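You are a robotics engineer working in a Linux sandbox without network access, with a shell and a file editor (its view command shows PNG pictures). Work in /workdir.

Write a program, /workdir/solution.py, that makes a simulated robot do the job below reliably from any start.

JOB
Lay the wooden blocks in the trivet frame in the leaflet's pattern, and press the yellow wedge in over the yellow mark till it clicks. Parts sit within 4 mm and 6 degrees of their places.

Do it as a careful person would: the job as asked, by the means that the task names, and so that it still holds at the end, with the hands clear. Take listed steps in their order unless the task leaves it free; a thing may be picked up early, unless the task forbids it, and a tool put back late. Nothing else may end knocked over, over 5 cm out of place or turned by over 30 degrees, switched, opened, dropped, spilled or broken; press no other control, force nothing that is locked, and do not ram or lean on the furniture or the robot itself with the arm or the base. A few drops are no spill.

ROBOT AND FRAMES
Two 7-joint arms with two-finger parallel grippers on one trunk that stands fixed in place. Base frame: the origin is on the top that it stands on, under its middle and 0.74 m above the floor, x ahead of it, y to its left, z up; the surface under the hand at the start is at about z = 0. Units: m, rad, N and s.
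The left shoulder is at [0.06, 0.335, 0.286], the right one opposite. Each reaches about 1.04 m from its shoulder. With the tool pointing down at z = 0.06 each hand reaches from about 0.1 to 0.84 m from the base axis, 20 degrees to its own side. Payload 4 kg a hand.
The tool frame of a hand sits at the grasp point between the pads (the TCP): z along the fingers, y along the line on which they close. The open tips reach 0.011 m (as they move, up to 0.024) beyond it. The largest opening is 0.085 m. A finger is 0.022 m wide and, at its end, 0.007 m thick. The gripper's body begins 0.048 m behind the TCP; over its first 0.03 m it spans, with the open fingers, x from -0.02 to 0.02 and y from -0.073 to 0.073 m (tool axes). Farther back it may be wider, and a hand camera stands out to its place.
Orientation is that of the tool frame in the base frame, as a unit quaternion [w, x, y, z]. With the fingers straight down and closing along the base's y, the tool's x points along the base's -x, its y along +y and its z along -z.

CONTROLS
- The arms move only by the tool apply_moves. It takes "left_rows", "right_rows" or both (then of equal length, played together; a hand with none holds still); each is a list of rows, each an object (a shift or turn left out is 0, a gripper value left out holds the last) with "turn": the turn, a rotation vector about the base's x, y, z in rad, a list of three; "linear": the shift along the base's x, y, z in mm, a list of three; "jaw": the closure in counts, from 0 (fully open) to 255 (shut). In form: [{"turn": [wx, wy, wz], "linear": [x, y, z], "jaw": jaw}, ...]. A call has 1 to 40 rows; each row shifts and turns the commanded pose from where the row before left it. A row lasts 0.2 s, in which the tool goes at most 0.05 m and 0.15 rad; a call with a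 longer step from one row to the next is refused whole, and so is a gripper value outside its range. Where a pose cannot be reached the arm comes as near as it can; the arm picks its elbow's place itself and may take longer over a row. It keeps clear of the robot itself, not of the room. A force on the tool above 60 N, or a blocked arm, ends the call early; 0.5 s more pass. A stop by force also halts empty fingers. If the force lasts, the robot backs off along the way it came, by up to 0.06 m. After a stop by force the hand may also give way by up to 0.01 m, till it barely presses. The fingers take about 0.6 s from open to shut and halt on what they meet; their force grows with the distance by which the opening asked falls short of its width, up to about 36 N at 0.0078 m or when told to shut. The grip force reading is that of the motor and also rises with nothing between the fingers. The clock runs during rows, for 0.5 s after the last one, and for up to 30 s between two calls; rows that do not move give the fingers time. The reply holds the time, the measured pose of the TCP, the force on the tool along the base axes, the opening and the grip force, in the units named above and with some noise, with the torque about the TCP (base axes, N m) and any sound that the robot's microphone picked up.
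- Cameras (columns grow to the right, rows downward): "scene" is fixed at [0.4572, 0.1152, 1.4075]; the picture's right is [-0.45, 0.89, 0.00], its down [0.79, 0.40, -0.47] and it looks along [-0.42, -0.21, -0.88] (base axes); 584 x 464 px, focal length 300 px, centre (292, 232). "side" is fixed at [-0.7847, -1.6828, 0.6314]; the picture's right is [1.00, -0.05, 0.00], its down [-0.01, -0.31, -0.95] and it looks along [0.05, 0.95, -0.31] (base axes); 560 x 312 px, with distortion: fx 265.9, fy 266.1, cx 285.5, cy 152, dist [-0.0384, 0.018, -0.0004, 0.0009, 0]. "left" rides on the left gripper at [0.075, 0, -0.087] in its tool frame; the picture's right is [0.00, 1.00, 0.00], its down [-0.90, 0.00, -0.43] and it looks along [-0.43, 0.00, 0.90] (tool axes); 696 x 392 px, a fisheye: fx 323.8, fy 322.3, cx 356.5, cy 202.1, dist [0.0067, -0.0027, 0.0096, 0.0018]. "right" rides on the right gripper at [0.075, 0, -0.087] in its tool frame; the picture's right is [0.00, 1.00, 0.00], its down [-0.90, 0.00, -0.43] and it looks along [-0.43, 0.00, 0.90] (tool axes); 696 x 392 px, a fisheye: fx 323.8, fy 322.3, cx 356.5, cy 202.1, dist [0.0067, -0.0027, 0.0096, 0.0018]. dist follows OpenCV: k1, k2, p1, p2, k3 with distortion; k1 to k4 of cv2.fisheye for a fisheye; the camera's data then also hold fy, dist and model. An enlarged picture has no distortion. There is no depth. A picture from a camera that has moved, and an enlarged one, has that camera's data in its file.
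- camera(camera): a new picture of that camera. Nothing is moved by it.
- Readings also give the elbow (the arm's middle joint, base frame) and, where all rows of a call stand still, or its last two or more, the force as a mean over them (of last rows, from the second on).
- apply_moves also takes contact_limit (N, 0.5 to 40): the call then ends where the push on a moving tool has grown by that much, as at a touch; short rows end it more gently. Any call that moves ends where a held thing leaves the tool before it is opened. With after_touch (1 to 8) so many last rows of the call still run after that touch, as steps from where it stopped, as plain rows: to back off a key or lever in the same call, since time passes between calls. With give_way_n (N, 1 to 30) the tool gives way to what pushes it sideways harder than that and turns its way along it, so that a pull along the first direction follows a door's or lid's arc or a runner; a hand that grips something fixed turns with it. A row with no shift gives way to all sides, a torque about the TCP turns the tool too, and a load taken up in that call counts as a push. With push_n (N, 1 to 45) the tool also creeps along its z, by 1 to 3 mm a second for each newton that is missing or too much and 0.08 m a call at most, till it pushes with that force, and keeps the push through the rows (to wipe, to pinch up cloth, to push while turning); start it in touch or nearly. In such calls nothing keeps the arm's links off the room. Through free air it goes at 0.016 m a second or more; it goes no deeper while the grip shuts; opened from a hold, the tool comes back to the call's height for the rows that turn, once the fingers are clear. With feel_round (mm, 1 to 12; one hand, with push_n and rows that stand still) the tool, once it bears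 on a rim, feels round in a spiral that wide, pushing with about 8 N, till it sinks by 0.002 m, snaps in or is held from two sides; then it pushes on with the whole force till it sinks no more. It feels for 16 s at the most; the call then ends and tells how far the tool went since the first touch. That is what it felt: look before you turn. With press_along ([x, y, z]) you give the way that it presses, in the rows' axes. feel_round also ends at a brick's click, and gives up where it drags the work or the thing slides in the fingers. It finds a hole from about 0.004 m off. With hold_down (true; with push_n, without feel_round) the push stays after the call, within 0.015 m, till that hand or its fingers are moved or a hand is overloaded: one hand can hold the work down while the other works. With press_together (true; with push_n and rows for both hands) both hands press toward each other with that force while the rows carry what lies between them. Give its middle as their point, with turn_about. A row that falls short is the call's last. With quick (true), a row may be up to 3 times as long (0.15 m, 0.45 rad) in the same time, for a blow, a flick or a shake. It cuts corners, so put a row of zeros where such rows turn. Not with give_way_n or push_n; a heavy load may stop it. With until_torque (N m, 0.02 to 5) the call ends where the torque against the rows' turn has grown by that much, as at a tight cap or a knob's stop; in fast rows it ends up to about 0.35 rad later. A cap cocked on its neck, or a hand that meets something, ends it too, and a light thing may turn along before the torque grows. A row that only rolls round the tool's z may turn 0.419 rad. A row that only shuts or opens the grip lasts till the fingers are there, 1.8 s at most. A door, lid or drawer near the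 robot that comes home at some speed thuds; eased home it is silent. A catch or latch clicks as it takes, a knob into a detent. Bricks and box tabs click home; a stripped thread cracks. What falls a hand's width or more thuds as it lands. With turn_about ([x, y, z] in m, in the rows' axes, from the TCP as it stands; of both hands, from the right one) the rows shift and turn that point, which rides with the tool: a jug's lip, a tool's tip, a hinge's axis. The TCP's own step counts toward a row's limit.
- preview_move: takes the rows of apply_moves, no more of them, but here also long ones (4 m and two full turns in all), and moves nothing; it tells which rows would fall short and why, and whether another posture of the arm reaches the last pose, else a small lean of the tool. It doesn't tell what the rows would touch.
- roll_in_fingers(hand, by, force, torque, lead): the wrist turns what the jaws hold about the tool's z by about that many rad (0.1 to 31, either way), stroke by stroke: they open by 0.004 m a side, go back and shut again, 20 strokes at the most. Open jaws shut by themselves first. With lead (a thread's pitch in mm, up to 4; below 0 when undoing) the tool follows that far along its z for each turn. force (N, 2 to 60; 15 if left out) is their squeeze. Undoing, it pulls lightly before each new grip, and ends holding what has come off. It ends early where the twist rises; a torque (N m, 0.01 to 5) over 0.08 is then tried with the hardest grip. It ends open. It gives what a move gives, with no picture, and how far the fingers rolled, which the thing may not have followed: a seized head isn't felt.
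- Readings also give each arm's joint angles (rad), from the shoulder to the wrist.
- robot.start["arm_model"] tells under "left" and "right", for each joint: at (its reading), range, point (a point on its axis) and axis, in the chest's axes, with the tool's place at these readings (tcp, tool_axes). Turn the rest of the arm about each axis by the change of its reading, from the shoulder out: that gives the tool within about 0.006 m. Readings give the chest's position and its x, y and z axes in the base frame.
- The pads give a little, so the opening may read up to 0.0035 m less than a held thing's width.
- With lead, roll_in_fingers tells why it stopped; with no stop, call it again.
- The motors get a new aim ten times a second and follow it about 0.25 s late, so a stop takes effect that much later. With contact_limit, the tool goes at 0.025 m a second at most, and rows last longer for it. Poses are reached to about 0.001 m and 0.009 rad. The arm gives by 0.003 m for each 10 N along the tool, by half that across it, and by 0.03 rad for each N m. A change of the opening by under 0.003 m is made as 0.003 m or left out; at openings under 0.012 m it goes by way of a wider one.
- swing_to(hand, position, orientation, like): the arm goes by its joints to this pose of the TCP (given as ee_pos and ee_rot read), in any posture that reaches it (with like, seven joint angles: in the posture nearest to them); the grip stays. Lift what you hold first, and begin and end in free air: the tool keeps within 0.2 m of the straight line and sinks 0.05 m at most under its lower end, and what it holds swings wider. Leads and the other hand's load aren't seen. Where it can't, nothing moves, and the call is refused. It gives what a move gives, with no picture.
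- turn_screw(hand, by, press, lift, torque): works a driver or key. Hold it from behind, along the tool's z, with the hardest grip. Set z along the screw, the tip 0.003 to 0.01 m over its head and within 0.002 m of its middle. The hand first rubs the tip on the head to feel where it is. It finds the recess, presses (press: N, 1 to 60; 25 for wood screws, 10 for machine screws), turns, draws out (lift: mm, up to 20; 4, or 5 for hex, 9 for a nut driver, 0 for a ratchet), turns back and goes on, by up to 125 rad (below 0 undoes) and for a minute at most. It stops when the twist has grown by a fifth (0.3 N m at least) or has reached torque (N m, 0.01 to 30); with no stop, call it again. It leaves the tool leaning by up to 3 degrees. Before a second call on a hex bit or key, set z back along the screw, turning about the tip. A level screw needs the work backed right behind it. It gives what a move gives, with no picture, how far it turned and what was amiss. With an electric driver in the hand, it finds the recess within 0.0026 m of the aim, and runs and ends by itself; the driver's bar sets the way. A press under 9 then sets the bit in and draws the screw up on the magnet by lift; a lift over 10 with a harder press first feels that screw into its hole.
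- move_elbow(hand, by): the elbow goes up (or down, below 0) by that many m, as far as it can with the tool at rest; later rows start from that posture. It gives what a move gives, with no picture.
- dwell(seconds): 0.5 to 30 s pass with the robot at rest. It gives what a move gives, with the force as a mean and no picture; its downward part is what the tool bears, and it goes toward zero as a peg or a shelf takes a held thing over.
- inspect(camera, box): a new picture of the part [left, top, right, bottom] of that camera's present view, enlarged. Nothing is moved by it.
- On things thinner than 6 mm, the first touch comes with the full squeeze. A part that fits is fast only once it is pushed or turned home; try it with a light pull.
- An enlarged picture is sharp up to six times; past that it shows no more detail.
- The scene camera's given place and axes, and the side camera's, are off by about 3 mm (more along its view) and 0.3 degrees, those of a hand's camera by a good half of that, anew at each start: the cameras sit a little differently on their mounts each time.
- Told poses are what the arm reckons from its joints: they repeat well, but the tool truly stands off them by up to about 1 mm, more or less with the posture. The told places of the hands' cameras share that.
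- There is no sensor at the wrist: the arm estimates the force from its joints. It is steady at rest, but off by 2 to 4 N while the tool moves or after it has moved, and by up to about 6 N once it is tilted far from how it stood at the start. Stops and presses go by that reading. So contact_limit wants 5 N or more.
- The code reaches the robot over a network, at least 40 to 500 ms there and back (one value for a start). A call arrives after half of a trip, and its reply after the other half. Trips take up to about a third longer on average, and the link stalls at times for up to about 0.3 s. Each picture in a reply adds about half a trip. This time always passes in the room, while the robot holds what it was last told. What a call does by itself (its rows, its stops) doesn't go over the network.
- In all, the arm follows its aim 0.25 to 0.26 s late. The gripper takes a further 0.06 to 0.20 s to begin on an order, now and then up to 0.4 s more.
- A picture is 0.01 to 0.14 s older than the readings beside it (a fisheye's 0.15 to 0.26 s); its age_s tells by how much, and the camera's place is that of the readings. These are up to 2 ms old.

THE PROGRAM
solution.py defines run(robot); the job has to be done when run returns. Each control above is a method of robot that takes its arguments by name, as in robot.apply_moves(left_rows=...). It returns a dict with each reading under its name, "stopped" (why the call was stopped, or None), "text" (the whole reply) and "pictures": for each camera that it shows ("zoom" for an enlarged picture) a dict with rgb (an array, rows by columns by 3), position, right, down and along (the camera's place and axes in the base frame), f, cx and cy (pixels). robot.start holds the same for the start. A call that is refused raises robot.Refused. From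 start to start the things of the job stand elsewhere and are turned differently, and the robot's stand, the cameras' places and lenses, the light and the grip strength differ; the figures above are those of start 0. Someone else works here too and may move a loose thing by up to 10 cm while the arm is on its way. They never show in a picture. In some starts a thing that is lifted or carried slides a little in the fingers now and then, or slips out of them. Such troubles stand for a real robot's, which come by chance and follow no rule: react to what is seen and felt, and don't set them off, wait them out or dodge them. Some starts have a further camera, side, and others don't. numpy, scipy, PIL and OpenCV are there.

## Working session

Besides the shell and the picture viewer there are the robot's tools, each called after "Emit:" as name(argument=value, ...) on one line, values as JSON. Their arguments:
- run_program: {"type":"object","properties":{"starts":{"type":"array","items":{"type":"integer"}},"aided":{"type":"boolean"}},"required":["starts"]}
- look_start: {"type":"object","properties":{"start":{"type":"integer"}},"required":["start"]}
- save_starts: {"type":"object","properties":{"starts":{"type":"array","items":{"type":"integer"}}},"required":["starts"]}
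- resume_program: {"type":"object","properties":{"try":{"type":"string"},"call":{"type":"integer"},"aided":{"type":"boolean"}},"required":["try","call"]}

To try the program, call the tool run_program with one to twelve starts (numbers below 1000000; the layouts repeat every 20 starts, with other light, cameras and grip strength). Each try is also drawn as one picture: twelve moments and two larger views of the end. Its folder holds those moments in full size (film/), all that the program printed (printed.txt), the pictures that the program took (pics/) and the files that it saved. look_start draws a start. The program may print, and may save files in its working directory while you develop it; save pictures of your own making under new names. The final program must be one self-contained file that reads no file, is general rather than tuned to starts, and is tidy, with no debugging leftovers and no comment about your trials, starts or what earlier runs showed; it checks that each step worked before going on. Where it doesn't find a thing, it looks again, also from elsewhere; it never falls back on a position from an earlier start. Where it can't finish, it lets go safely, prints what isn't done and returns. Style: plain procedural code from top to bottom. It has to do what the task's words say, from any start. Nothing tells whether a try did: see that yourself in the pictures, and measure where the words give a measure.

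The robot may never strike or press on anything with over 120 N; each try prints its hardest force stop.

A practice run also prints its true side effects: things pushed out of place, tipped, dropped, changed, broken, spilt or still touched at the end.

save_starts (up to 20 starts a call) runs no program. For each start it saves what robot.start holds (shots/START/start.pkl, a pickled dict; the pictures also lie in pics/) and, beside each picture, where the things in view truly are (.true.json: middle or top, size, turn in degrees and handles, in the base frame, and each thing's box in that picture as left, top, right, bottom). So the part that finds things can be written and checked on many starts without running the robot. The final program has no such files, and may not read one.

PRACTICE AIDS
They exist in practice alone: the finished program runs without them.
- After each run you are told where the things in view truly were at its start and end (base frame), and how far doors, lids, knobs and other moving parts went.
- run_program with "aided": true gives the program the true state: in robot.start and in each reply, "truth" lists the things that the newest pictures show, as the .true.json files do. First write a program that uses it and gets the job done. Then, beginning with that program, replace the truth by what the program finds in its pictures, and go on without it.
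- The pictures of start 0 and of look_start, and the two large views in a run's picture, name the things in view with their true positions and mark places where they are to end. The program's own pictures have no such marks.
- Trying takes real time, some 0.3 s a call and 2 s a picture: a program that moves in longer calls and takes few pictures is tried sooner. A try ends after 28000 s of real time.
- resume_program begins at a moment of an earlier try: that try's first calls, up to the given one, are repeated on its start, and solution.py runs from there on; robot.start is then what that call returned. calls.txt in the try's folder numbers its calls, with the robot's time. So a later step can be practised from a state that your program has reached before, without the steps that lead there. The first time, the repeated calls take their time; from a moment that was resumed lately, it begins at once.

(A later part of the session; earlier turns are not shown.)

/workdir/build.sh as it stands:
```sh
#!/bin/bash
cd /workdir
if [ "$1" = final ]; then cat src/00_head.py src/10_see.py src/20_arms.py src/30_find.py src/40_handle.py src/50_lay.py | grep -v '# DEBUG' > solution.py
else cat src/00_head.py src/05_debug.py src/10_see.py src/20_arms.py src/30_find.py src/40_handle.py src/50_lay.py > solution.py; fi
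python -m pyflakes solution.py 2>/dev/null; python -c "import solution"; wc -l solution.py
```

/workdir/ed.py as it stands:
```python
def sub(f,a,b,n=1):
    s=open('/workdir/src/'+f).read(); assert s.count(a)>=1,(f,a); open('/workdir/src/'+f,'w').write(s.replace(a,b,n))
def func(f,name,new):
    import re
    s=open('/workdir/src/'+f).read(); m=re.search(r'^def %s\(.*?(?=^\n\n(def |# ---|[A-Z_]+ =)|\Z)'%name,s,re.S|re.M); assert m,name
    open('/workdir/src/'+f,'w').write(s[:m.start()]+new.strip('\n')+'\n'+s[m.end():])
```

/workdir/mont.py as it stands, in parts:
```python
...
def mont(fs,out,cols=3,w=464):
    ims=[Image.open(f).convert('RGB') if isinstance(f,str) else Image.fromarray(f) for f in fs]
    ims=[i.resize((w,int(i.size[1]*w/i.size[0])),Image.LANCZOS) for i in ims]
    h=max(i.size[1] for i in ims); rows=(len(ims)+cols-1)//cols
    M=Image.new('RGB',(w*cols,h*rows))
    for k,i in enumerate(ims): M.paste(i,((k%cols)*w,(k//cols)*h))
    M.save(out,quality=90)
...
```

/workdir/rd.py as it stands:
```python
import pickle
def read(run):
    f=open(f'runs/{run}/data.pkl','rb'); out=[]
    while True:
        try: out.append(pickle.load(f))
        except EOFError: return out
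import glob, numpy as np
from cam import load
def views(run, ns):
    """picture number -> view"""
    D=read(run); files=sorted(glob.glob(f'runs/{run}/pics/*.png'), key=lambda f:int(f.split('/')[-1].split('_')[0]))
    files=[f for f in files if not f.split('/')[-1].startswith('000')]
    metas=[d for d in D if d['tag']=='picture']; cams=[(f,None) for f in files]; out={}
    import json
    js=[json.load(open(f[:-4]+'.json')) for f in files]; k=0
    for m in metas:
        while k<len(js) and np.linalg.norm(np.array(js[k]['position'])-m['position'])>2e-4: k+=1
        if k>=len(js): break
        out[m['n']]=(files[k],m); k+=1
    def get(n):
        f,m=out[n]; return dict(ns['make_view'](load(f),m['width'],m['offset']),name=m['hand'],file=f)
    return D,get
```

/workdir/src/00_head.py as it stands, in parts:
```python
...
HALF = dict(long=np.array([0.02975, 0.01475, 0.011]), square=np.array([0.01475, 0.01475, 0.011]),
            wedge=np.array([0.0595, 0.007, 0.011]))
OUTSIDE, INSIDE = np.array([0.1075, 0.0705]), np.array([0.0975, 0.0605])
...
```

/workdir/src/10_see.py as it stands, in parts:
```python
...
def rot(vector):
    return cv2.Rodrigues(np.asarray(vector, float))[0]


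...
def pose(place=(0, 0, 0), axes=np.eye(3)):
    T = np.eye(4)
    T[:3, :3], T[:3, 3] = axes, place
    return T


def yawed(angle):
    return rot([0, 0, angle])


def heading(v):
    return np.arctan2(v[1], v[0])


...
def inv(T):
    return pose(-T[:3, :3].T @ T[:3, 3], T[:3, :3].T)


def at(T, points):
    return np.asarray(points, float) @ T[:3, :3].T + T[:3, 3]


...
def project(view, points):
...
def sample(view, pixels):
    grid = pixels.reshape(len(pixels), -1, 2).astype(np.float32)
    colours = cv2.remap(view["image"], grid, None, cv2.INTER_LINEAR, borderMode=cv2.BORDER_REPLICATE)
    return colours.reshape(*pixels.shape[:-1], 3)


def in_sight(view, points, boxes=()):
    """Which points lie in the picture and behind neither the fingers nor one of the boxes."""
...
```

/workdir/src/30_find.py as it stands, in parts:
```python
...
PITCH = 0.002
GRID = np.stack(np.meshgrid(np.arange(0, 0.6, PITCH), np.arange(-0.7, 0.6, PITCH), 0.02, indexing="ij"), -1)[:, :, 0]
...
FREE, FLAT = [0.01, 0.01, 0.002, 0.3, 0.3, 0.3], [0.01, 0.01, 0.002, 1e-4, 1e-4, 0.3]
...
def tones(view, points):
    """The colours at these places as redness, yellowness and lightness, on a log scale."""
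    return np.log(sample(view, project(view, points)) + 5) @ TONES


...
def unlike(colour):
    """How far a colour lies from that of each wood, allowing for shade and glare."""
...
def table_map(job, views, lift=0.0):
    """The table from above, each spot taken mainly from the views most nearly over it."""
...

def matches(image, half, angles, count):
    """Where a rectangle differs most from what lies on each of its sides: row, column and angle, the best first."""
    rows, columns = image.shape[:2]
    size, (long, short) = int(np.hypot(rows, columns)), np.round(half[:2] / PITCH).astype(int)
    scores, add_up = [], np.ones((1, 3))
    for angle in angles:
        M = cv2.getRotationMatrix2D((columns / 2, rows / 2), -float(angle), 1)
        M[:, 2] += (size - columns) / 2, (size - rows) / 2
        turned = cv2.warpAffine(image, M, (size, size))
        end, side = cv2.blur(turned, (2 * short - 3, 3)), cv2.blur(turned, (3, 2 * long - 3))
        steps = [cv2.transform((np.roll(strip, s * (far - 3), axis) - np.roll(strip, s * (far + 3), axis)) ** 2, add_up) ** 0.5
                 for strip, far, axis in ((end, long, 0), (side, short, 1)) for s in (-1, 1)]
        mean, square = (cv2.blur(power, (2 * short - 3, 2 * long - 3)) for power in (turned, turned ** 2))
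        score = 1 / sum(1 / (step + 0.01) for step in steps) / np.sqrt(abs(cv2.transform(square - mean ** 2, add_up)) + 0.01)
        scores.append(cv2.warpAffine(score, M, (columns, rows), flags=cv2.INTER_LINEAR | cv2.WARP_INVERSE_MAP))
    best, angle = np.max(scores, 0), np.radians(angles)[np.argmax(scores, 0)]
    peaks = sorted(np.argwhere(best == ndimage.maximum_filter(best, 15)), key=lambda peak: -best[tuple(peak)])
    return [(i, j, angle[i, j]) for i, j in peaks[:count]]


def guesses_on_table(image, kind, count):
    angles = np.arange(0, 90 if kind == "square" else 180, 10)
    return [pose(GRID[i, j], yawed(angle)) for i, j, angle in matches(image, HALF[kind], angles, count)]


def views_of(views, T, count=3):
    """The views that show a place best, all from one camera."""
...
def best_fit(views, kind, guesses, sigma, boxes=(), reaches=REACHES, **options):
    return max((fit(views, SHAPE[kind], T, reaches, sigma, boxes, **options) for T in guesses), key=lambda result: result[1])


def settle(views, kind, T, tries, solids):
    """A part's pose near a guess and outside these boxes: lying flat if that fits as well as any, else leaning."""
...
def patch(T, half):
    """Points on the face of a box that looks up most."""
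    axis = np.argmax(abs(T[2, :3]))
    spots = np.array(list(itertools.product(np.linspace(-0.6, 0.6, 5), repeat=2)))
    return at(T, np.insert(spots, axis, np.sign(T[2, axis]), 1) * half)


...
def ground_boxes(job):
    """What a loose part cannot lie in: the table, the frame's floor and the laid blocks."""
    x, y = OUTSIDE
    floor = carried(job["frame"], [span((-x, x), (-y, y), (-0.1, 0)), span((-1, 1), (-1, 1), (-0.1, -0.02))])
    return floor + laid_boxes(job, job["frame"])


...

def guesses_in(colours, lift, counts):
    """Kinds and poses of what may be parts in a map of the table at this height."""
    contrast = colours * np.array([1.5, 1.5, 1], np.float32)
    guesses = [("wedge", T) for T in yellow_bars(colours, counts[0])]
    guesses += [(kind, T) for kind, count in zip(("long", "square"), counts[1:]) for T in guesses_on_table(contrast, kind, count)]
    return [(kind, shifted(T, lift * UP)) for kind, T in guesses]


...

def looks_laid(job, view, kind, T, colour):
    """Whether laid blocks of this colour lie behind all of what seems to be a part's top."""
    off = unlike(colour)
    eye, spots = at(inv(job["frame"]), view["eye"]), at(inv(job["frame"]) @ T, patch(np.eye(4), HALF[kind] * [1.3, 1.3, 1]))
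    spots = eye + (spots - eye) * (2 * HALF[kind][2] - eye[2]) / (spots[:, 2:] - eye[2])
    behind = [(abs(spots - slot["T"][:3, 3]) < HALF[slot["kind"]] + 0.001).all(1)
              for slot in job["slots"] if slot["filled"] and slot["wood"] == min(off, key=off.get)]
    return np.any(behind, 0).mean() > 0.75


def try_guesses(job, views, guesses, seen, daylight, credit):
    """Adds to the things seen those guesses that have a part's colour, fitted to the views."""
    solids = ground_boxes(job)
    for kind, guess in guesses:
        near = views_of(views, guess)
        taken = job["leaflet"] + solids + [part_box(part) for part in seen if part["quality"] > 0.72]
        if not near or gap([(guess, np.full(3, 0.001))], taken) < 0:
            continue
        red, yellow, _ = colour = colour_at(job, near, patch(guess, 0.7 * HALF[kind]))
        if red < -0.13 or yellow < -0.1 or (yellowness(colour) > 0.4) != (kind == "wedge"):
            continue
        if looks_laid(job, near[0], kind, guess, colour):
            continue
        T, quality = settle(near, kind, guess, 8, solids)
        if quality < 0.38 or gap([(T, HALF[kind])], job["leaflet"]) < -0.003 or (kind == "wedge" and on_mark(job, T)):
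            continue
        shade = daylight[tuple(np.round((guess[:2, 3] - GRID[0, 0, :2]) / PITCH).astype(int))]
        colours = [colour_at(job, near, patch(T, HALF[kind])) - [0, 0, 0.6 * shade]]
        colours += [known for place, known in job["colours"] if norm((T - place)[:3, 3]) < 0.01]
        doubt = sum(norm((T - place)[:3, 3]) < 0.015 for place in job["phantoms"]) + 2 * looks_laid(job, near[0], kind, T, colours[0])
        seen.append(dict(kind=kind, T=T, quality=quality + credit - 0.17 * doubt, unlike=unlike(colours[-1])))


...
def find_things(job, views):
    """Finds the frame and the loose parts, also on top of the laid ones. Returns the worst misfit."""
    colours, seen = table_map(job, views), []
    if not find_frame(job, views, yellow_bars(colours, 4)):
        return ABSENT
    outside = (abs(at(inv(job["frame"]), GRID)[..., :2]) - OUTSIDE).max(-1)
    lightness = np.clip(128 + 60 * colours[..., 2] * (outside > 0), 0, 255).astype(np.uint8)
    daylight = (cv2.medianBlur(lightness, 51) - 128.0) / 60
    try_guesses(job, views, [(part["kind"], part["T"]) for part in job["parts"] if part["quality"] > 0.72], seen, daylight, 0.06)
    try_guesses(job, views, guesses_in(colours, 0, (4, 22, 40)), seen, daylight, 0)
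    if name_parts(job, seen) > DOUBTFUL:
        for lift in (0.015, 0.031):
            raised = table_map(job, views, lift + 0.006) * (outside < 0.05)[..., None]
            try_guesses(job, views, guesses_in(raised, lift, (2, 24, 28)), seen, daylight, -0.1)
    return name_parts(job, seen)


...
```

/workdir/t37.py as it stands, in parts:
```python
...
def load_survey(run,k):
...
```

```bash
cd /workdir; python - <<'E'
from ed import *
func('30_find.py','looks_laid','''
def looks_laid(job, view, kind, T):
    """Whether what seems to be a part's top over the frame is of mixed woods, or has laid blocks of its wood behind it."""
    top = patch(T, HALF[kind] * [1.2, 1.2, 1])
    colours, eye, spots = tones(view, top), at(inv(job["frame"]), view["eye"]), at(inv(job["frame"]), top)
    spots = eye + (spots - eye) * (2 * HALF[kind][2] - eye[2]) / (spots[:, 2:] - eye[2])
    woods = [slot["wood"] for slot in job["slots"] if slot["filled"]
             for spot in spots if np.all(abs(spot - slot["T"][:3, 3]) < HALF[slot["kind"]] + 0.001)]
    off = unlike(np.median(colours, 0) - job["grey"][view["name"]])
    return bool(woods) and (norm(colours.std(0)) > 0.3 or woods.count(min(off, key=off.get)) > 0.75 * len(spots))
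''')
sub('30_find.py','looks_laid(job, near[0], kind, guess, colour)','looks_laid(job, near[0], kind, guess)')
sub('30_find.py','''norm((T - place)[:3, 3]) < 0.015 for place in job["phantoms"]) + 2 * looks_laid(job, near[0], kind, T, colours[0])''','''norm((T - place)[:2, 3]) < 0.015 for place in job["phantoms"]) + 2 * looks_laid(job, near[0], kind, T)''')
E
./build.sh; time python t37.py 020_start63:5 020_start65:11 020_start48:6 020_start48:7 020_start60:10 020_start60:4
```

```text
1544 solution.py
020_start63:5 8 views 1.1 filled 13
  * long   [ 50. -44.  10.] [-0.  0.  1.] 180 q0.95 [6.7 4.3 2.3]
    long   [ 54. -43.  26.] [-0.   0.9 -0.4] 180 q0.58 [6.7 4.3 2.2]
    square [ 39. -40.  41.] [-0.9  0.1 -0.4] -100 q0.52 [7.  4.4 2.3]
    long   [-10.  44.  41.] [-0.  0.  1.] -180 q0.49 [4.3 2.7 1. ]
    square [-20.  44.  41.] [-0.  0.  1.] -174 q0.44 [4.2 2.6 1. ]
    long   [-38.  45.  31.] [-0.  0.  1.] -178 q0.43 [4.7 3.2 0.7]
    square [ 8. 46. 33.] [-0. -0.  1.] 93 q0.39 [5.8 3.3 0.5]
020_start65:11 7 views 2.0 filled 13
  * long   [ 49. -45.   6.] [0. 0. 1.] 180 q0.76 [4.2 3.3 1.8]
    long   [-11.  24.  34.] [0. 0. 1.] 180 q0.60 [3.2 2.4 2.1]
    square [-26.  25.  35.] [-0.  0.  1.] 90 q0.58 [3.2 2.4 2.1]
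    long   [ 52. -45.  34.] [-0.1 -0.2  1. ] -178 q0.47 [4.4 3.4 1.6]
    square [ 41. -41.  27.] [-1.   0.1 -0.3] -114 q0.41 [4.1 3.3 1.8]
020_start48:6 8 views 2.2 filled 13
  * long   [ 52. -44.  12.] [0.  0.3 0.9] 179 q0.74 [6.  4.  1.9]
    square [54. 37. 34.] [0. 0. 1.] 99 q0.46 [3.6 2.5 1.3]
    long   [ 52. -43.  25.] [-0.   0.9 -0.4] -180 q0.41 [6. 4. 2.]
    square [ 39. -43.  33.] [-0.2  0.1  1. ] 89 q0.34 [6.4 4.2 2. ]
020_start48:7 18 views 3.9 filled 13
  * long   [ 52. -42.  20.] [0. 0. 1.] 180 q0.53 [5.9 4.  1.9]
    long   [ 52. -42.  21.] [0. 0. 1.] 180 q0.53 [5.9 4.  1.9]
    square [54. 37. 32.] [0. 0. 1.] 98 q0.49 [3.7 2.5 1.2]
    long   [ 53. -42.   3.] [0. 0. 1.] -180 q0.38 [5.9 4.  1.9]
020_start60:10 8 views 3.7 filled 13
  * long   [ 53. -42.  12.] [0.  0.3 1. ] 180 q0.50 [4.1 2.5 1. ]
    long   [-93.  98.  21.] [0.2 0.9 0.3] 92 q0.32 [1.2 5.3 4.5]
020_start60:4 8 views 2.6 filled 10
  * square [ 78. -13.  24.] [-0.  0.  1.] 88 q0.71 [5.9 2.2 4.2]
    square [ 78. -14.  22.] [-0.  0.  1.] 87 q0.70 [5.8 2.2 4.2]
    long   [ 79. -29.  24.] [ 0.2 -0.1  1. ] 93 q0.41 [3.8 5.  2.4]
    long   [-93.  98.  20.] [0.2 0.9 0.3] 92 q0.32 [1.2 5.3 4.5]
real	1m19.490s
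user	2m19.996s
sys	0m2.248s
```

```bash
cd /workdir; cat > t38.py <<'E'
from t37 import *
ims=[]
for a in sys.argv[1:]:
    run,k=a.split(':'); job,V=load_survey(run,int(k))
    colours=table_map(job,V); outside = (abs(at(inv(job["frame"]), GRID)[..., :2]) - OUTSIDE).max(-1)
    raised = table_map(job, V, .037) * (outside < 0.05)[..., None]
    for kind,T in guesses_in(raised,.031,(0,24,0)):
        T=inv(job['frame'])@T
        if (abs(T[:2,3])<OUTSIDE).all(): print((T[:3,3]*1000).round(),np.degrees(heading(T[:3,0])).round(),looks_laid(job,views_of(V,job['frame']@T)[0],kind,job['frame']@T))
    g=np.stack(np.meshgrid(np.arange(-.15,.15,.0006),np.arange(.11,-.11,-.0006),.044),-1)[:,:,0]
    for v in sorted(V,key=lambda v:norm(v['eye']-job['frame'][:3,3]))[:5]:
        ims.append((255*(sample(v,project(v,at(job['frame'],g)))/255*in_sight(v,at(job['frame'],g))[...,None]).clip(0,1)**.7).astype(np.uint8))
    ij=((at(job['frame'],g)[...,:2]-GRID[0,0,:2])/PITCH).astype(np.float32)
    ims.append((cv2.remap(raised,ij[...,1],ij[...,0],cv2.INTER_LINEAR)*[150,150,80]+[60,60,160]).clip(0,255).astype(np.uint8))
mont(ims,'/tmp/a.png',3,400)
E
python t38.py 020_start48:6 020_start63:5
```

```text
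[ 21. -13.  33.] 180.0 True
[ -7. -43.  33.] 180.0 True
[-64. -41.  33.] 180.0 True
[-36.  15.  33.] 180.0 True
[ 53. -41.  33.] 180.0 False
[-36. -12.  33.] 180.0 True
[-68.  46.  33.] 180.0 True
[-10.  46.  33.] 180.0 True
[22. 17. 33.] 180.0 True
[53. 48. 33.] 170.0 False
[-80.   2.  33.] 90.0 True
[66. -1. 33.] 90.0 True
[69. 29. 33.] 90.0 True
[ 22. -12.  32.] 180.0 True
[-66. -42.  32.] 180.0 True
[ -6. -42.  32.] 180.0 True
[55. 44. 32.] 180.0 True
[-36. -12.  32.] 180.0 True
[24. 16. 32.] 180.0 True
[-38.  16.  32.] 180.0 True
[ 52. -44.  32.] 180.0 False
[-61.  44.  32.] 180.0 True
[-13.  44.  32.] 180.0 False
[68.  2. 32.] 90.0 True
[-80.   2.  32.] 90.0 True
[-39.  44.  32.] 180.0 False
[ 86. -24.  32.] 110.0 True
```

View /tmp/a.png

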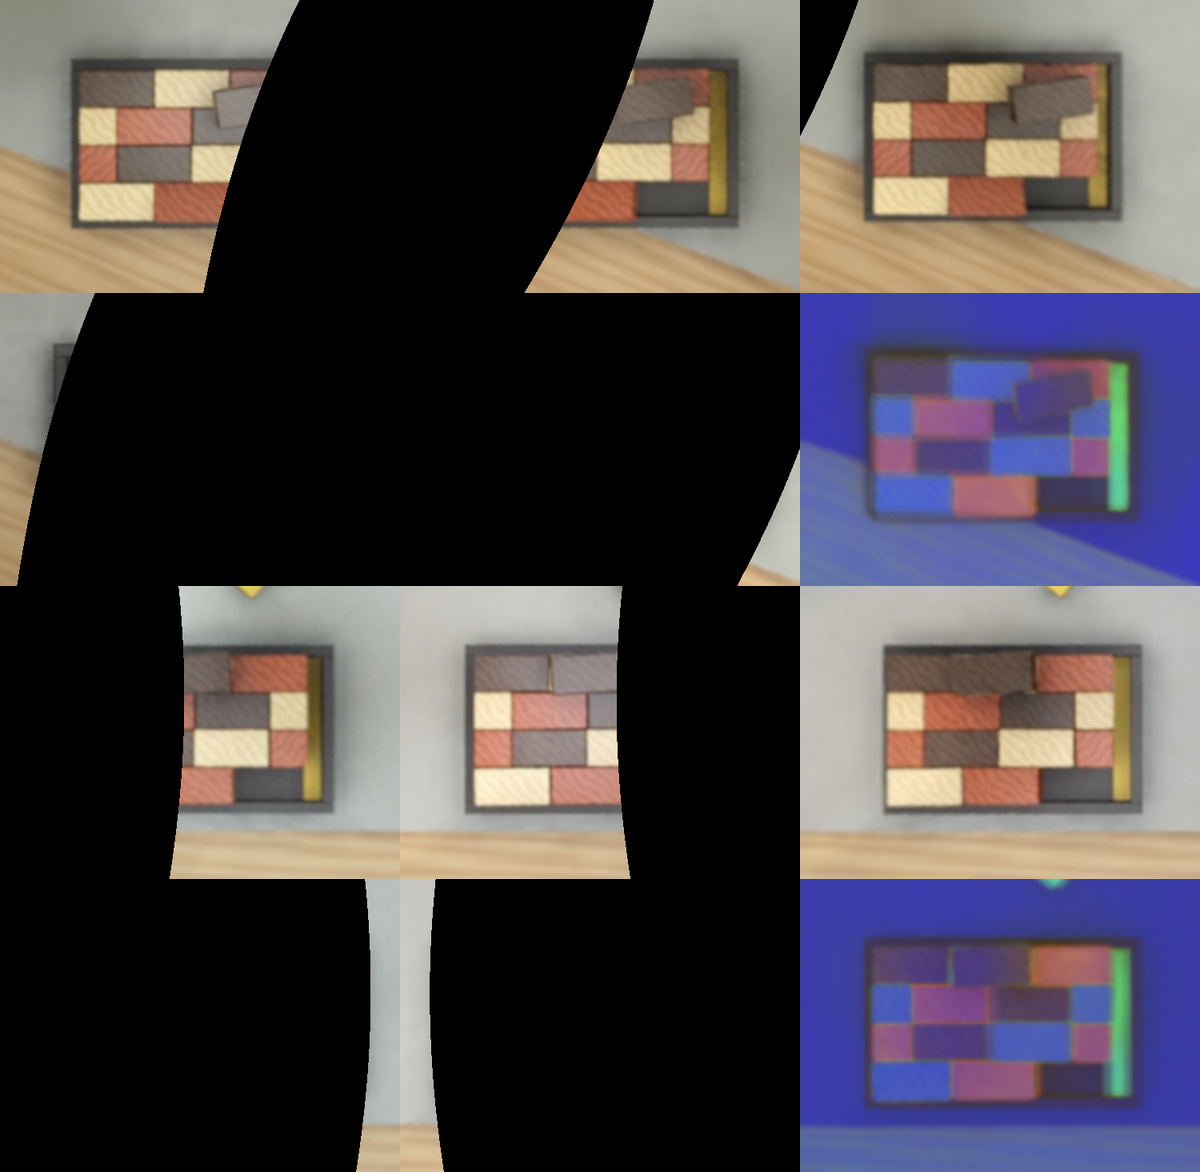

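```bash
cd /workdir; python - <<'E'
from ed import *
sub('30_find.py','def matches(image, half, angles, count):','def matches(image, half, angles, count, apart=15):')
sub('30_find.py','ndimage.maximum_filter(best, 15)','ndimage.maximum_filter(best, apart)')
sub('30_find.py','def guesses_on_table(image, kind, count):','def guesses_on_table(image, kind, count, apart=15):')
sub('30_find.py','matches(image, HALF[kind], angles, count)','matches(image, HALF[kind], angles, count, apart)')
sub('30_find.py','def guesses_in(colours, lift, counts):','def guesses_in(colours, lift, counts, apart):')
sub('30_find.py','guesses_on_table(contrast, kind, count)','guesses_on_table(contrast, kind, count, apart)')
sub('30_find.py','(4, 22, 40))','(4, 22, 40), 15)')
sub('30_find.py','(2, 24, 28))','(2, 32, 32), 7)')
E
./build.sh; time python t37.py 020_start63:5 020_start65:11 020_start48:6 020_start48:7 020_start60:10 020_start60:4
```

```text
1544 solution.py
020_start63:5 8 views 1.1 filled 13
  * long   [ 50. -44.  10.] [-0.  0.  1.] 180 q0.95 [6.7 4.3 2.3]
    long   [ 54. -43.  26.] [-0.   0.9 -0.4] 180 q0.58 [6.7 4.3 2.2]
    square [ 39. -40.  41.] [-0.9  0.1 -0.4] -100 q0.52 [7.  4.4 2.3]
    square [ 65. -41.  24.] [-0.1  1.   0.2] 180 q0.50 [6.5 4.2 2.3]
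    long   [-10.  44.  41.] [-0.  0.  1.] -180 q0.49 [4.3 2.7 1. ]
    square [-20.  44.  41.] [-0.  0.  1.] -174 q0.44 [4.2 2.6 1. ]
    long   [ 7. 32. 30.] [-0. -0.  1.] 89 q0.40 [6.2 3.2 0.8]
    square [ 8. 46. 33.] [-0. -0.  1.] 93 q0.39 [5.8 3.3 0.5]
020_start65:11 7 views 2.0 filled 13
  * long   [ 49. -45.   6.] [0. 0. 1.] 180 q0.76 [4.2 3.3 1.8]
    long   [-11.  24.  34.] [0. 0. 1.] 180 q0.60 [3.2 2.4 2.1]
    square [-26.  25.  35.] [-0.  0.  1.] 90 q0.58 [3.2 2.4 2.1]
    long   [ 52. -45.  34.] [-0.1 -0.2  1. ] -178 q0.47 [4.4 3.4 1.6]
    long   [ 43. -39.  29.] [ 0.  -0.1  1. ] -180 q0.45 [4.2 3.3 1.8]
    square [ 41. -41.  27.] [-1.   0.1 -0.3] -114 q0.41 [4.1 3.3 1.8]
    square [ 64. -43.  25.] [-0.9  0.2 -0.3] -35 q0.39 [3.9 3.  1.7]
    long   [-25.  10.  36.] [-0.  0.  1.] 94 q0.30 [3.4 2.2 1.9]
020_start48:6 8 views 2.2 filled 13
  * long   [ 52. -44.  12.] [0.  0.3 0.9] 179 q0.74 [6.  4.  1.9]
    square [54. 37. 34.] [0. 0. 1.] 99 q0.46 [3.6 2.5 1.3]
    long   [ 52. -43.  25.] [-0.   0.9 -0.4] -180 q0.41 [6. 4. 2.]
    square [ 39. -43.  33.] [-0.2  0.1  1. ] 89 q0.34 [6.4 4.2 2. ]
020_start48:7 18 views 3.9 filled 13
  * long   [ 52. -42.  20.] [0. 0. 1.] 180 q0.53 [5.9 4.  1.9]
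    long   [ 52. -42.  21.] [0. 0. 1.] 180 q0.53 [5.9 4.  1.9]
    square [54. 37. 32.] [0. 0. 1.] 98 q0.49 [3.7 2.5 1.2]
    long   [ 53. -42.   3.] [0. 0. 1.] -180 q0.38 [5.9 4.  1.9]
020_start60:10 8 views 3.7 filled 13
  * long   [ 53. -42.  12.] [0.  0.3 1. ] 180 q0.50 [4.1 2.5 1. ]
    long   [ 54. -44.  26.] [0.  0.1 1. ] -180 q0.45 [4.1 2.6 1. ]
    long   [-47.  32.  36.] [ 0.  1. -0.] 90 q0.39 [8.  1.4 6.1]
    long   [-85.  96.  33.] [ 0.2  1.  -0.1] 92 q0.34 [1.3 5.2 4.2]
020_start60:4 8 views 2.6 filled 10
  * square [ 78. -13.  24.] [-0.  0.  1.] 88 q0.71 [5.9 2.2 4.2]
    square [ 78. -14.  22.] [-0.  0.  1.] 87 q0.70 [5.8 2.2 4.2]
    long   [ 79. -29.  24.] [ 0.2 -0.1  1. ] 93 q0.41 [3.8 5.  2.4]
    square [ 67. -41.   5.] [-0.  0.  1.] 89 q0.37 [7.4 4.4 1.9]
    long   [ 68. -30.  17.] [ 0.1 -0.   1. ] 88 q0.36 [7.  4.2 1.8]
    square [ 70. -44.  20.] [-0.   1.   0.1] 90 q0.36 [7.5 4.5 2. ]
    long   [-47.  32.  42.] [ 0.   0.9 -0.5] 90 q0.35 [8.  1.3 6.1]
    long   [ 68. -29.  19.] [0.1 1.  0.3] 90 q0.30 [7.1 4.3 1.8]
real	1m36.605s
user	2m52.818s
sys	0m2.581s
```

```bash
cd /workdir; python - <<'E'
from ed import *
sub('30_find.py','def matches(image, half, angles, count, apart=15):','def matches(image, half, angles, count):')
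sub('30_find.py','ndimage.maximum_filter(best, apart)','ndimage.maximum_filter(best, 15)')
sub('30_find.py','def guesses_on_table(image, kind, count, apart=15):','def guesses_on_table(image, kind, count):')
sub('30_find.py','matches(image, HALF[kind], angles, count, apart)','matches(image, HALF[kind], angles, count)')
sub('30_find.py','def guesses_in(colours, lift, counts, apart):','def guesses_in(colours, lift, counts):')
sub('30_find.py','guesses_on_table(contrast, kind, count, apart)','guesses_on_table(contrast, kind, count)')
sub('30_find.py','(4, 22, 40), 15)','(4, 22, 40))')
sub('30_find.py','(2, 32, 32), 7)','(2, 24, 28))')
E
./build.sh; cat > t39.py <<'E'
from t37 import *
job,V=load_survey('020_start48',6)
for T0 in (pose([.040,.032,.033],yawed(.17)),pose([.045,.034,.033],yawed(.17)),pose([.053,.048,.033],yawed(-.17))):
    T=job['frame']@T0; near=views_of(V,T)
    P,q=settle(near,'long',T,8,ground_boxes(job)); print(len(near),(inv(job['frame'])@P)[:3,3],q,looks_laid(job,near[0],'long',P))
job,V=load_survey('020_start60',10)
for T0 in (pose([.057,-.043,.01475],rot([np.pi/2,0,0])),):
    T=job['frame']@T0; near=views_of(V,T)
    P,q=settle(near,'long',T,8,ground_boxes(job)); print(len(near),(inv(job['frame'])@P)[:3],q)
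    P,q=best_fit(near,'long',[T],FREE,ground_boxes(job)); print(len(near),(inv(job['frame'])@P)[:3],q)
E
python t39.py; sed -n '/^1302/,/^1480/p' runs/020_start60/log.txt | cut -c1-160;  sed -n '/^826/,/^915/p' runs/020_start60/log.txt | cut -c1-160
```

```text
1544 solution.py
2 [0.039 0.034 0.034] 0.602255011016617 False
2 [0.04  0.035 0.03 ] 0.5686616915401528 False
2 [0.051 0.048 0.033] 0.3147245714278002 False
2 [[ 0.999  0.037 -0.004  0.057]
 [-0.005  0.024 -1.    -0.038]
 [-0.037  0.999  0.024  0.014]] 0.6549849367490839
2 [[ 0.999  0.037 -0.004  0.057]
 [-0.005  0.024 -1.    -0.038]
 [-0.037  0.999  0.024  0.014]] 0.7249849367490839
1302 p186 survey 8 2 [0.266 -0.025 0.019]
1302 p186 state 13 1302.30
1302 p186 plan right long walnut 0.348 0 [0.000 -0.000 -1.000]
1339 p188 examine long walnut right [0.291 -0.007 0.034] [-0.000 -0.000 1.000] 0.515 [-1.0 5.7 -14.8]
1339 p188 FAILED step
1432 p206 survey 18 2 [0.266 -0.025 0.019]
1432 p206 state 13 1432.50
1432 p206 plan right long walnut 10.3 1 [-0.118 0.329 -0.937]
1466 p208 examine long walnut right [0.316 -0.071 0.040] [-0.391 0.909 -0.146] 0.572 [-1.2 3.5 0.4]
1466 p208 colour [0.240 0.112 -0.955] [5.1 2.9 0.6]
1475 p208 grip 0 [-0.4 -0.2 -1.0]
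1475 p208 lost right 0
1478 p208 FAILED step
1563 p226 survey 18 2 [0.266 -0.025 0.019]
1563 p226 state 13 1563.30
1563 p226 plan left long walnut 2.21 0 [0.493 0.139 -0.859]
1606 p228 examine long walnut left [0.538 -0.173 0.020] [0.005 -0.563 0.826] 0.547 [5.6 -1.0 -5.4]
1606 p228 FAILED step
1695 p246 survey 18 2 [0.266 -0.025 0.019]
1695 p246 state 13 1694.60
1695 p246 plan left long walnut 1.16 0 [-0.000 -0.000 -1.000]
1736 p248 examine long walnut left [0.205 0.026 0.032] [-0.000 -0.000 1.000] 0.572 [-4.3 -5.0 -17.1]
1736 p248 colour [0.3 0.2 -1.2] [6.6 3.6 0.4]
1736 p248 FAILED step
1826 p266 survey 18 2 [0.266 -0.025 0.019]
1826 p266 state 13 1825.60
1826 p266 plan left long walnut 1.14 0 [-0.000 0.000 -1.000]
1870 p268 examine long walnut left [0.205 0.026 0.032] [-0.000 -0.000 1.000] 0.552 [-4.0 -5.1 -17.0]
1870 p268 colour [0.3 0.2 -1.2] [6.3 3.5 0.3]
1870 p268 FAILED step
1951 p286 survey 18 2 [0.266 -0.025 0.019]
1951 p286 state 13 1951.30
1951 p286 plan left long walnut 0.843 0 [0.000 0.000 -1.000]
1992 p288 examine long walnut left [0.221 0.019 0.048] [-0.000 -0.000 1.000] 0.294 [-1.1 -10.2 -0.8]
1992 p288 FAILED step
2074 p306 survey 18 2 [0.266 -0.025 0.019]
2074 p306 state 13 2074.20
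2074 p306 plan left long walnut 1.09 0 [0.026 -0.205 -0.978]
2115 p308 examine long walnut left [0.227 -0.036 0.036] [-0.000 0.000 1.000] 0.535 [-4.6 -1.1 -11.3]
2115 p308 FAILED step
2197 p326 survey 18 2 [0.266 -0.025 0.018]
2197 p326 state 13 2197.40
2197 p326 plan left long walnut 2.63 0 [0.482 -0.007 -0.876]
2240 p328 examine long walnut left [0.538 -0.195 0.020] [0.002 -0.554 0.832] 0.422 [2.7 1.3 -2.0]
2240 p328 FAILED step
2323 p346 survey 18 2 [0.266 -0.025 0.018]
2323 p346 state 13 2322.80
2323 p346 plan left long walnut 12.3 1 [-0.180 0.480 -0.859]
2364 p348 examine long walnut left [0.317 -0.077 0.036] [0.005 0.224 0.975] 0.599 [1.4 5.5 1.2]
2364 p348 colour [0.2 0.1 -1.0] [5.1 3.2 0.6]
2364 p348 plan right long walnut 13.4 1 [-0.131 0.578 -0.805]
2379 p350 examine long walnut right [0.318 -0.079 0.032] [-0.008 1.000 0.015] 0.779 [1.0 -2.2 -3.7]
2379 p350 colour [0.166 0.086 -0.555] [3.5 2.6 1.3]
2379 p350 FAILED step
2472 p368 survey 18 2 [0.266 -0.025 0.018]
2472 p368 state 13 2471.50
2472 p368 plan left long walnut 2.55 0 [0.000 0.000 -1.000]
2514 p370 examine long walnut left [0.290 -0.015 0.035] [-0.000 -0.000 1.000] 0.577 [-1.8 -2.6 -12.7]
2514 p370 colour [0.3 0.2 -1.2] [6.1 3.6 0.5]
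2514 p370 FAILED step
2596 p388 survey 18 2 [0.266 -0.025 0.018]
2596 p388 state 13 2596.00
2596 p388 plan left long walnut 2.19 0 [0.000 0.000 -1.000]
2636 p390 examine long walnut left [0.290 -0.015 0.034] [-0.000 -0.000 1.000] 0.498 [-1.7 -2.5 -13.6]
2636 p390 FAILED step
2718 p408 survey 18 2 [0.266 -0.025 0.019]
2718 p408 state 13 2718.50
2718 p408 plan right long walnut 2.5 0 [0.000 0.000 -1.000]
2753 p410 examine long walnut right [0.224 0.055 0.084] [-0.004 0.517 0.856] 0.485 [1.8 25.3 34.6]
2753 p410 FAILED step
2890 p434 survey 24 2 [0.267 -0.023 0.017]
826 p111 survey 8 5 [0.266 -0.025 0.019]
826 p111 state 10 826.30
826 p111 plan left square cherry 0.385 0 [-0.000 -0.000 -1.000]
860 p113 examine square cherry left [0.341 -0.050 0.032] [0.000 -0.000 1.000] 0.906 [-0.6 -2.1 -12.6]
860 p113 colour [0.882 0.493 -0.791] [10.8 0.9 9.9]
860 p113 FAILED step
892 p121 survey 8 5 [0.266 -0.025 0.019]
892 p121 state 10 891.50
892 p121 plan left square cherry 0.207 0 [-0.000 -0.000 -1.000]
914 p123 examine square cherry left [0.341 -0.050 0.031] [0.000 -0.000 1.000] 0.89 [-0.9 -1.4 -9.9]
914 p123 colour [0.884 0.502 -0.885] [11.0 1.0 9.9]
914 p123 FAILED step
943 p131 survey 8 5 [0.266 -0.025 0.019]
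943 p131 state 10 942.70
943 p131 plan left square cherry 5.24 1 [-0.628 0.143 -0.765]
965 p133 examine square cherry left [0.341 -0.049 0.030] [0.000 -0.000 1.000] 0.867 [-0.7 -0.6 -10.3]
965 p133 colour [0.594 0.212 -0.290] [6.8 1.9 4.8]
965 p133 FAILED step
995 p141 survey 8 5 [0.266 -0.025 0.019]
995 p141 state 10 995.10
995 p141 plan right square cherry 5.87 1 [-0.736 0.149 -0.660]
1018 p143 examine square cherry right [0.342 -0.048 0.029] [-0.000 0.000 1.000] 0.744 [0.3 0.5 -11.2]
1018 p143 colour [0.624 0.302 -0.339] [6.8 2.4 5.5]
1018 p143 FAILED step
1047 p151 survey 8 5 [0.266 -0.025 0.019]
1047 p151 state 10 1047.40
1047 p151 plan right square cherry 5.47 1 [-0.734 0.160 -0.660]
1071 p153 examine square cherry right [0.341 -0.047 0.028] [0.000 -0.000 1.000] 0.845 [-1.1 1.1 -10.8]
1071 p153 colour [0.605 0.288 -0.327] [6.6 2.4 5.2]
1071 p153 FAILED step
1102 p161 survey 8 5 [0.266 -0.025 0.019]
1102 p161 state 10 1101.90
1130 p161 push True [-1.1 0.3 0.8] 0
1132 p162 frame 0.84 [0.9 2.3 -0.8] [0.064 -0.031 0.165]
1132 p162 slot 0.458 [0.702 0.282 -0.595] [0.972 -0.552] -3
1139 p162 push True [-0.403 0.443 0.905] 0
1144 p163 frame 0.846 [-0.117 0.155 -0.315] [0.034 0.032 0.053]
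1144 p163 slot 0.458 [0.688 0.264 -0.549] [0.017 0.500] -2
1144 p163 state 11 1144.00
1144 p163 plan right long maple 0.355 0 [0.000 0.000 -1.000]
1150 p165 examine long maple right [0.387 -0.396 0.020] [0.000 -0.000 1.000] 0.857 [0.026 -0.992 0.520]
1150 p165 colour [0.098 0.235 0.401] [1.9 5.8 5.1]
1156 p165 grip 0.0597 [-1.7 0.8 1.1]
1162 p166 slid 0.00264 [-0.037 -0.022 -0.743] 0.00967
1162 p166 held 0.866 [-0.289 -0.012 -0.421] [-0.047 0.074 0.053]
1162 p166 frame 0.887 [0.203 -0.014 -0.159] [-0.050 0.066 -0.138]
1167 p166 down 9.27 True [-1.6 -0.3 0.9]
1174 p166 push True [-0.416 0.479 0.737] 0
1176 p167 frame 0.907 [0.138 -0.192 -0.008] [-0.010 0.045 0.062]
1176 p167 slot 0.703 [0.118 0.297 0.367] [-0.009 -0.500] -1
1176 p167 state 12 1176.40
1176 p167 plan left long cherry 0.54 0 [0.000 0.000 -1.000]
1187 p169 examine long cherry left [0.344 0.323 0.022] [0.000 -0.000 1.000] 0.87 [-0.132 0.216 -0.697]
1187 p169 colour [0.863 0.439 -0.969] [10.6 0.4 9.1]
1193 p169 grip 0.0599 [0.223 -0.027 0.555]
1199 p170 slid -0.0295 [0.067 0.018 -0.177] -1.66
1199 p170 held 0.835 [-0.426 0.093 0.206] [0.0 1.4 -0.0]
1199 p170 frame 0.879 [0.4 -2.4 0.5] [-0.031 0.014 -0.210]
1204 p170 down 9.52 True [0.193 -0.018 0.016]
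1211 p170 push True [0.358 -0.685 0.159] 0
1214 p171 frame 0.88 [-0.8 -0.0 1.0] [-0.011 -0.004 0.044]
1214 p171 slot 0.584 [0.894 0.484 -0.869] [1.5 -2.0] -1
1218 p171 push True [0.766 -0.725 0.351] 0
1221 p172 frame 0.871 [-0.165 -0.126 0.425] [-0.023 0.008 -0.056]
1221 p172 slot 0.564 [0.892 0.482 -0.865] [0.5 -1.5] 0
1221 p172 state 13 1220.70
1221 p172 plan right long walnut 5.58 1 [-0.413 -0.165 -0.896]
1232 p174 examine long walnut right [0.169 -0.303 0.015] [0.175 -0.047 0.983] 0.848 [-0.7 -1.2 0.0]
1232 p174 colour [0.3 0.2 -1.0] [5.1 3.4 0.6]
1239 p174 grip 0.03 [-1.2 -0.3 1.1]
1246 p175 slid 0.00541 [-1.1 -0.2 0.4] 0.299
1246 p175 held 0.906 [-0.717 -0.160 -0.072] [-0.139 0.480 -0.166]
1251 p175 aside [0.359 0.080 0.022]
1252 p175 state 13 1252.10
1252 p175 plan right long walnut 0.317 0 [0.095 -0.005 -0.995]
1258 p177 examine long walnut right [0.361 0.080 0.019] [0.000 0.000 1.000] 0.822 [2.2 -0.1 -2.8]
1258 p177 colour [0.161 0.077 -0.669] [3.8 2.7 1.1]
1265 p177 grip 0.0599 [-1.4 0.1 0.3]
1269 p178 slid -0.00693 [-0.859 -0.088 0.305] 0.387
1269 p178 held 0.919 [-0.596 -0.085 -0.032] [-0.020 0.439 0.011]
1269 p178 frame 0.677 [-0.1 3.6 -0.0] [0.010 0.011 0.250]
1269 p178 FORCED drop long walnut 0.015 0 7
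1274 p178 reply right stopped in row 4 (right hand): the force on the tool changed by as much as was asked; the  []
1274 p178 down 9.69 False [-1.3 -7.2 15.1]
1274 p178 lost right 0
1274 p178 FAILED step
1302 p186 survey 8 2 [0.266 -0.025 0.019]
1302 p186 state 13 1302.30
1302 p186 plan right long walnut 0.348 0 [0.000 -0.000 -1.000]
1339 p188 examine long walnut right [0.291 -0.007 0.034] [-0.000 -0.000 1.000] 0.515 [-1.0 5.7 -14.8]
1339 p188 FAILED step
1432 p206 survey 18 2 [0.266 -0.025 0.019]
1432 p206 state 13 1432.50
1432 p206 plan right long walnut 10.3 1 [-0.118 0.329 -0.937]
1466 p208 examine long walnut right [0.316 -0.071 0.040] [-0.391 0.909 -0.146] 0.572 [-1.2 3.5 0.4]
1466 p208 colour [0.240 0.112 -0.955] [5.1 2.9 0.6]
1475 p208 grip 0 [-0.4 -0.2 -1.0]
1475 p208 lost right 0
1478 p208 FAILED step
1563 p226 survey 18 2 [0.266 -0.025 0.019]
1563 p226 state 13 1563.30
1563 p226 plan left long walnut 2.21 0 [0.493 0.139 -0.859]
1606 p228 examine long walnut left [0.538 -0.173 0.020] [0.005 -0.563 0.826] 0.547 [5.6 -1.0 -5.4]
1606 p228 FAILED step
1695 p246 survey 18 2 [0.266 -0.025 0.019]
1695 p246 state 13 1694.60
1695 p246 plan left long walnut 1.16 0 [-0.000 -0.000 -1.000]
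1736 p248 examine long walnut left [0.205 0.026 0.032] [-0.000 -0.000 1.000] 0.572 [-4.3 -5.0 -17.1]
1736 p248 colour [0.3 0.2 -1.2] [6.6 3.6 0.4]
1736 p248 FAILED step
1826 p266 survey 18 2 [0.266 -0.025 0.019]
1826 p266 state 13 1825.60
1826 p266 plan left long walnut 1.14 0 [-0.000 0.000 -1.000]
1870 p268 examine long walnut left [0.205 0.026 0.032] [-0.000 -0.000 1.000] 0.552 [-4.0 -5.1 -17.0]
1870 p268 colour [0.3 0.2 -1.2] [6.3 3.5 0.3]
1870 p268 FAILED step
1951 p286 survey 18 2 [0.266 -0.025 0.019]
1951 p286 state 13 1951.30
1951 p286 plan left long walnut 0.843 0 [0.000 0.000 -1.000]
1992 p288 examine long walnut left [0.221 0.019 0.048] [-0.000 -0.000 1.000] 0.294 [-1.1 -10.2 -0.8]
1992 p288 FAILED step
2074 p306 survey 18 2 [0.266 -0.025 0.019]
2074 p306 state 13 2074.20
2074 p306 plan left long walnut 1.09 0 [0.026 -0.205 -0.978]
2115 p308 examine long walnut left [0.227 -0.036 0.036] [-0.000 0.000 1.000] 0.535 [-4.6 -1.1 -11.3]
2115 p308 FAILED step
2197 p326 survey 18 2 [0.266 -0.025 0.018]
2197 p326 state 13 2197.40
2197 p326 plan left long walnut 2.63 0 [0.482 -0.007 -0.876]
2240 p328 examine long walnut left [0.538 -0.195 0.020] [0.002 -0.554 0.832] 0.422 [2.7 1.3 -2.0]
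2240 p328 FAILED step
2323 p346 survey 18 2 [0.266 -0.025 0.018]
2323 p346 state 13 2322.80
2323 p346 plan left long walnut 12.3 1 [-0.180 0.480 -0.859]
2364 p348 examine long walnut left [0.317 -0.077 0.036] [0.005 0.224 0.975] 0.599 [1.4 5.5 1.2]
2364 p348 colour [0.2 0.1 -1.0] [5.1 3.2 0.6]
2364 p348 plan right long walnut 13.4 1 [-0.131 0.578 -0.805]
2379 p350 examine long walnut right [0.318 -0.079 0.032] [-0.008 1.000 0.015] 0.779 [1.0 -2.2 -3.7]
2379 p350 colour [0.166 0.086 -0.555] [3.5 2.6 1.3]
2379 p350 FAILED step
2472 p368 survey 18 2 [0.266 -0.025 0.018]
2472 p368 state 13 2471.50
2472 p368 plan left long walnut 2.55 0 [0.000 0.000 -1.000]
2514 p370 examine long walnut left [0.290 -0.015 0.035] [-0.000 -0.000 1.000] 0.577 [-1.8 -2.6 -12.7]
2514 p370 colour [0.3 0.2 -1.2] [6.1 3.6 0.5]
2514 p370 FAILED step
2596 p388 survey 18 2 [0.266 -0.025 0.018]
2596 p388 state 13 2596.00
2596 p388 plan left long walnut 2.19 0 [0.000 0.000 -1.000]
2636 p390 examine long walnut left [0.290 -0.015 0.034] [-0.000 -0.000 1.000] 0.498 [-1.7 -2.5 -13.6]
2636 p390 FAILED step
2718 p408 survey 18 2 [0.266 -0.025 0.019]
2718 p408 state 13 2718.50
2718 p408 plan right long walnut 2.5 0 [0.000 0.000 -1.000]
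2753 p410 examine long walnut right [0.224 0.055 0.084] [-0.004 0.517 0.856] 0.485 [1.8 25.3 34.6]
2753 p410 FAILED step
2890 p434 survey 24 2 [0.267 -0.023 0.017]
```

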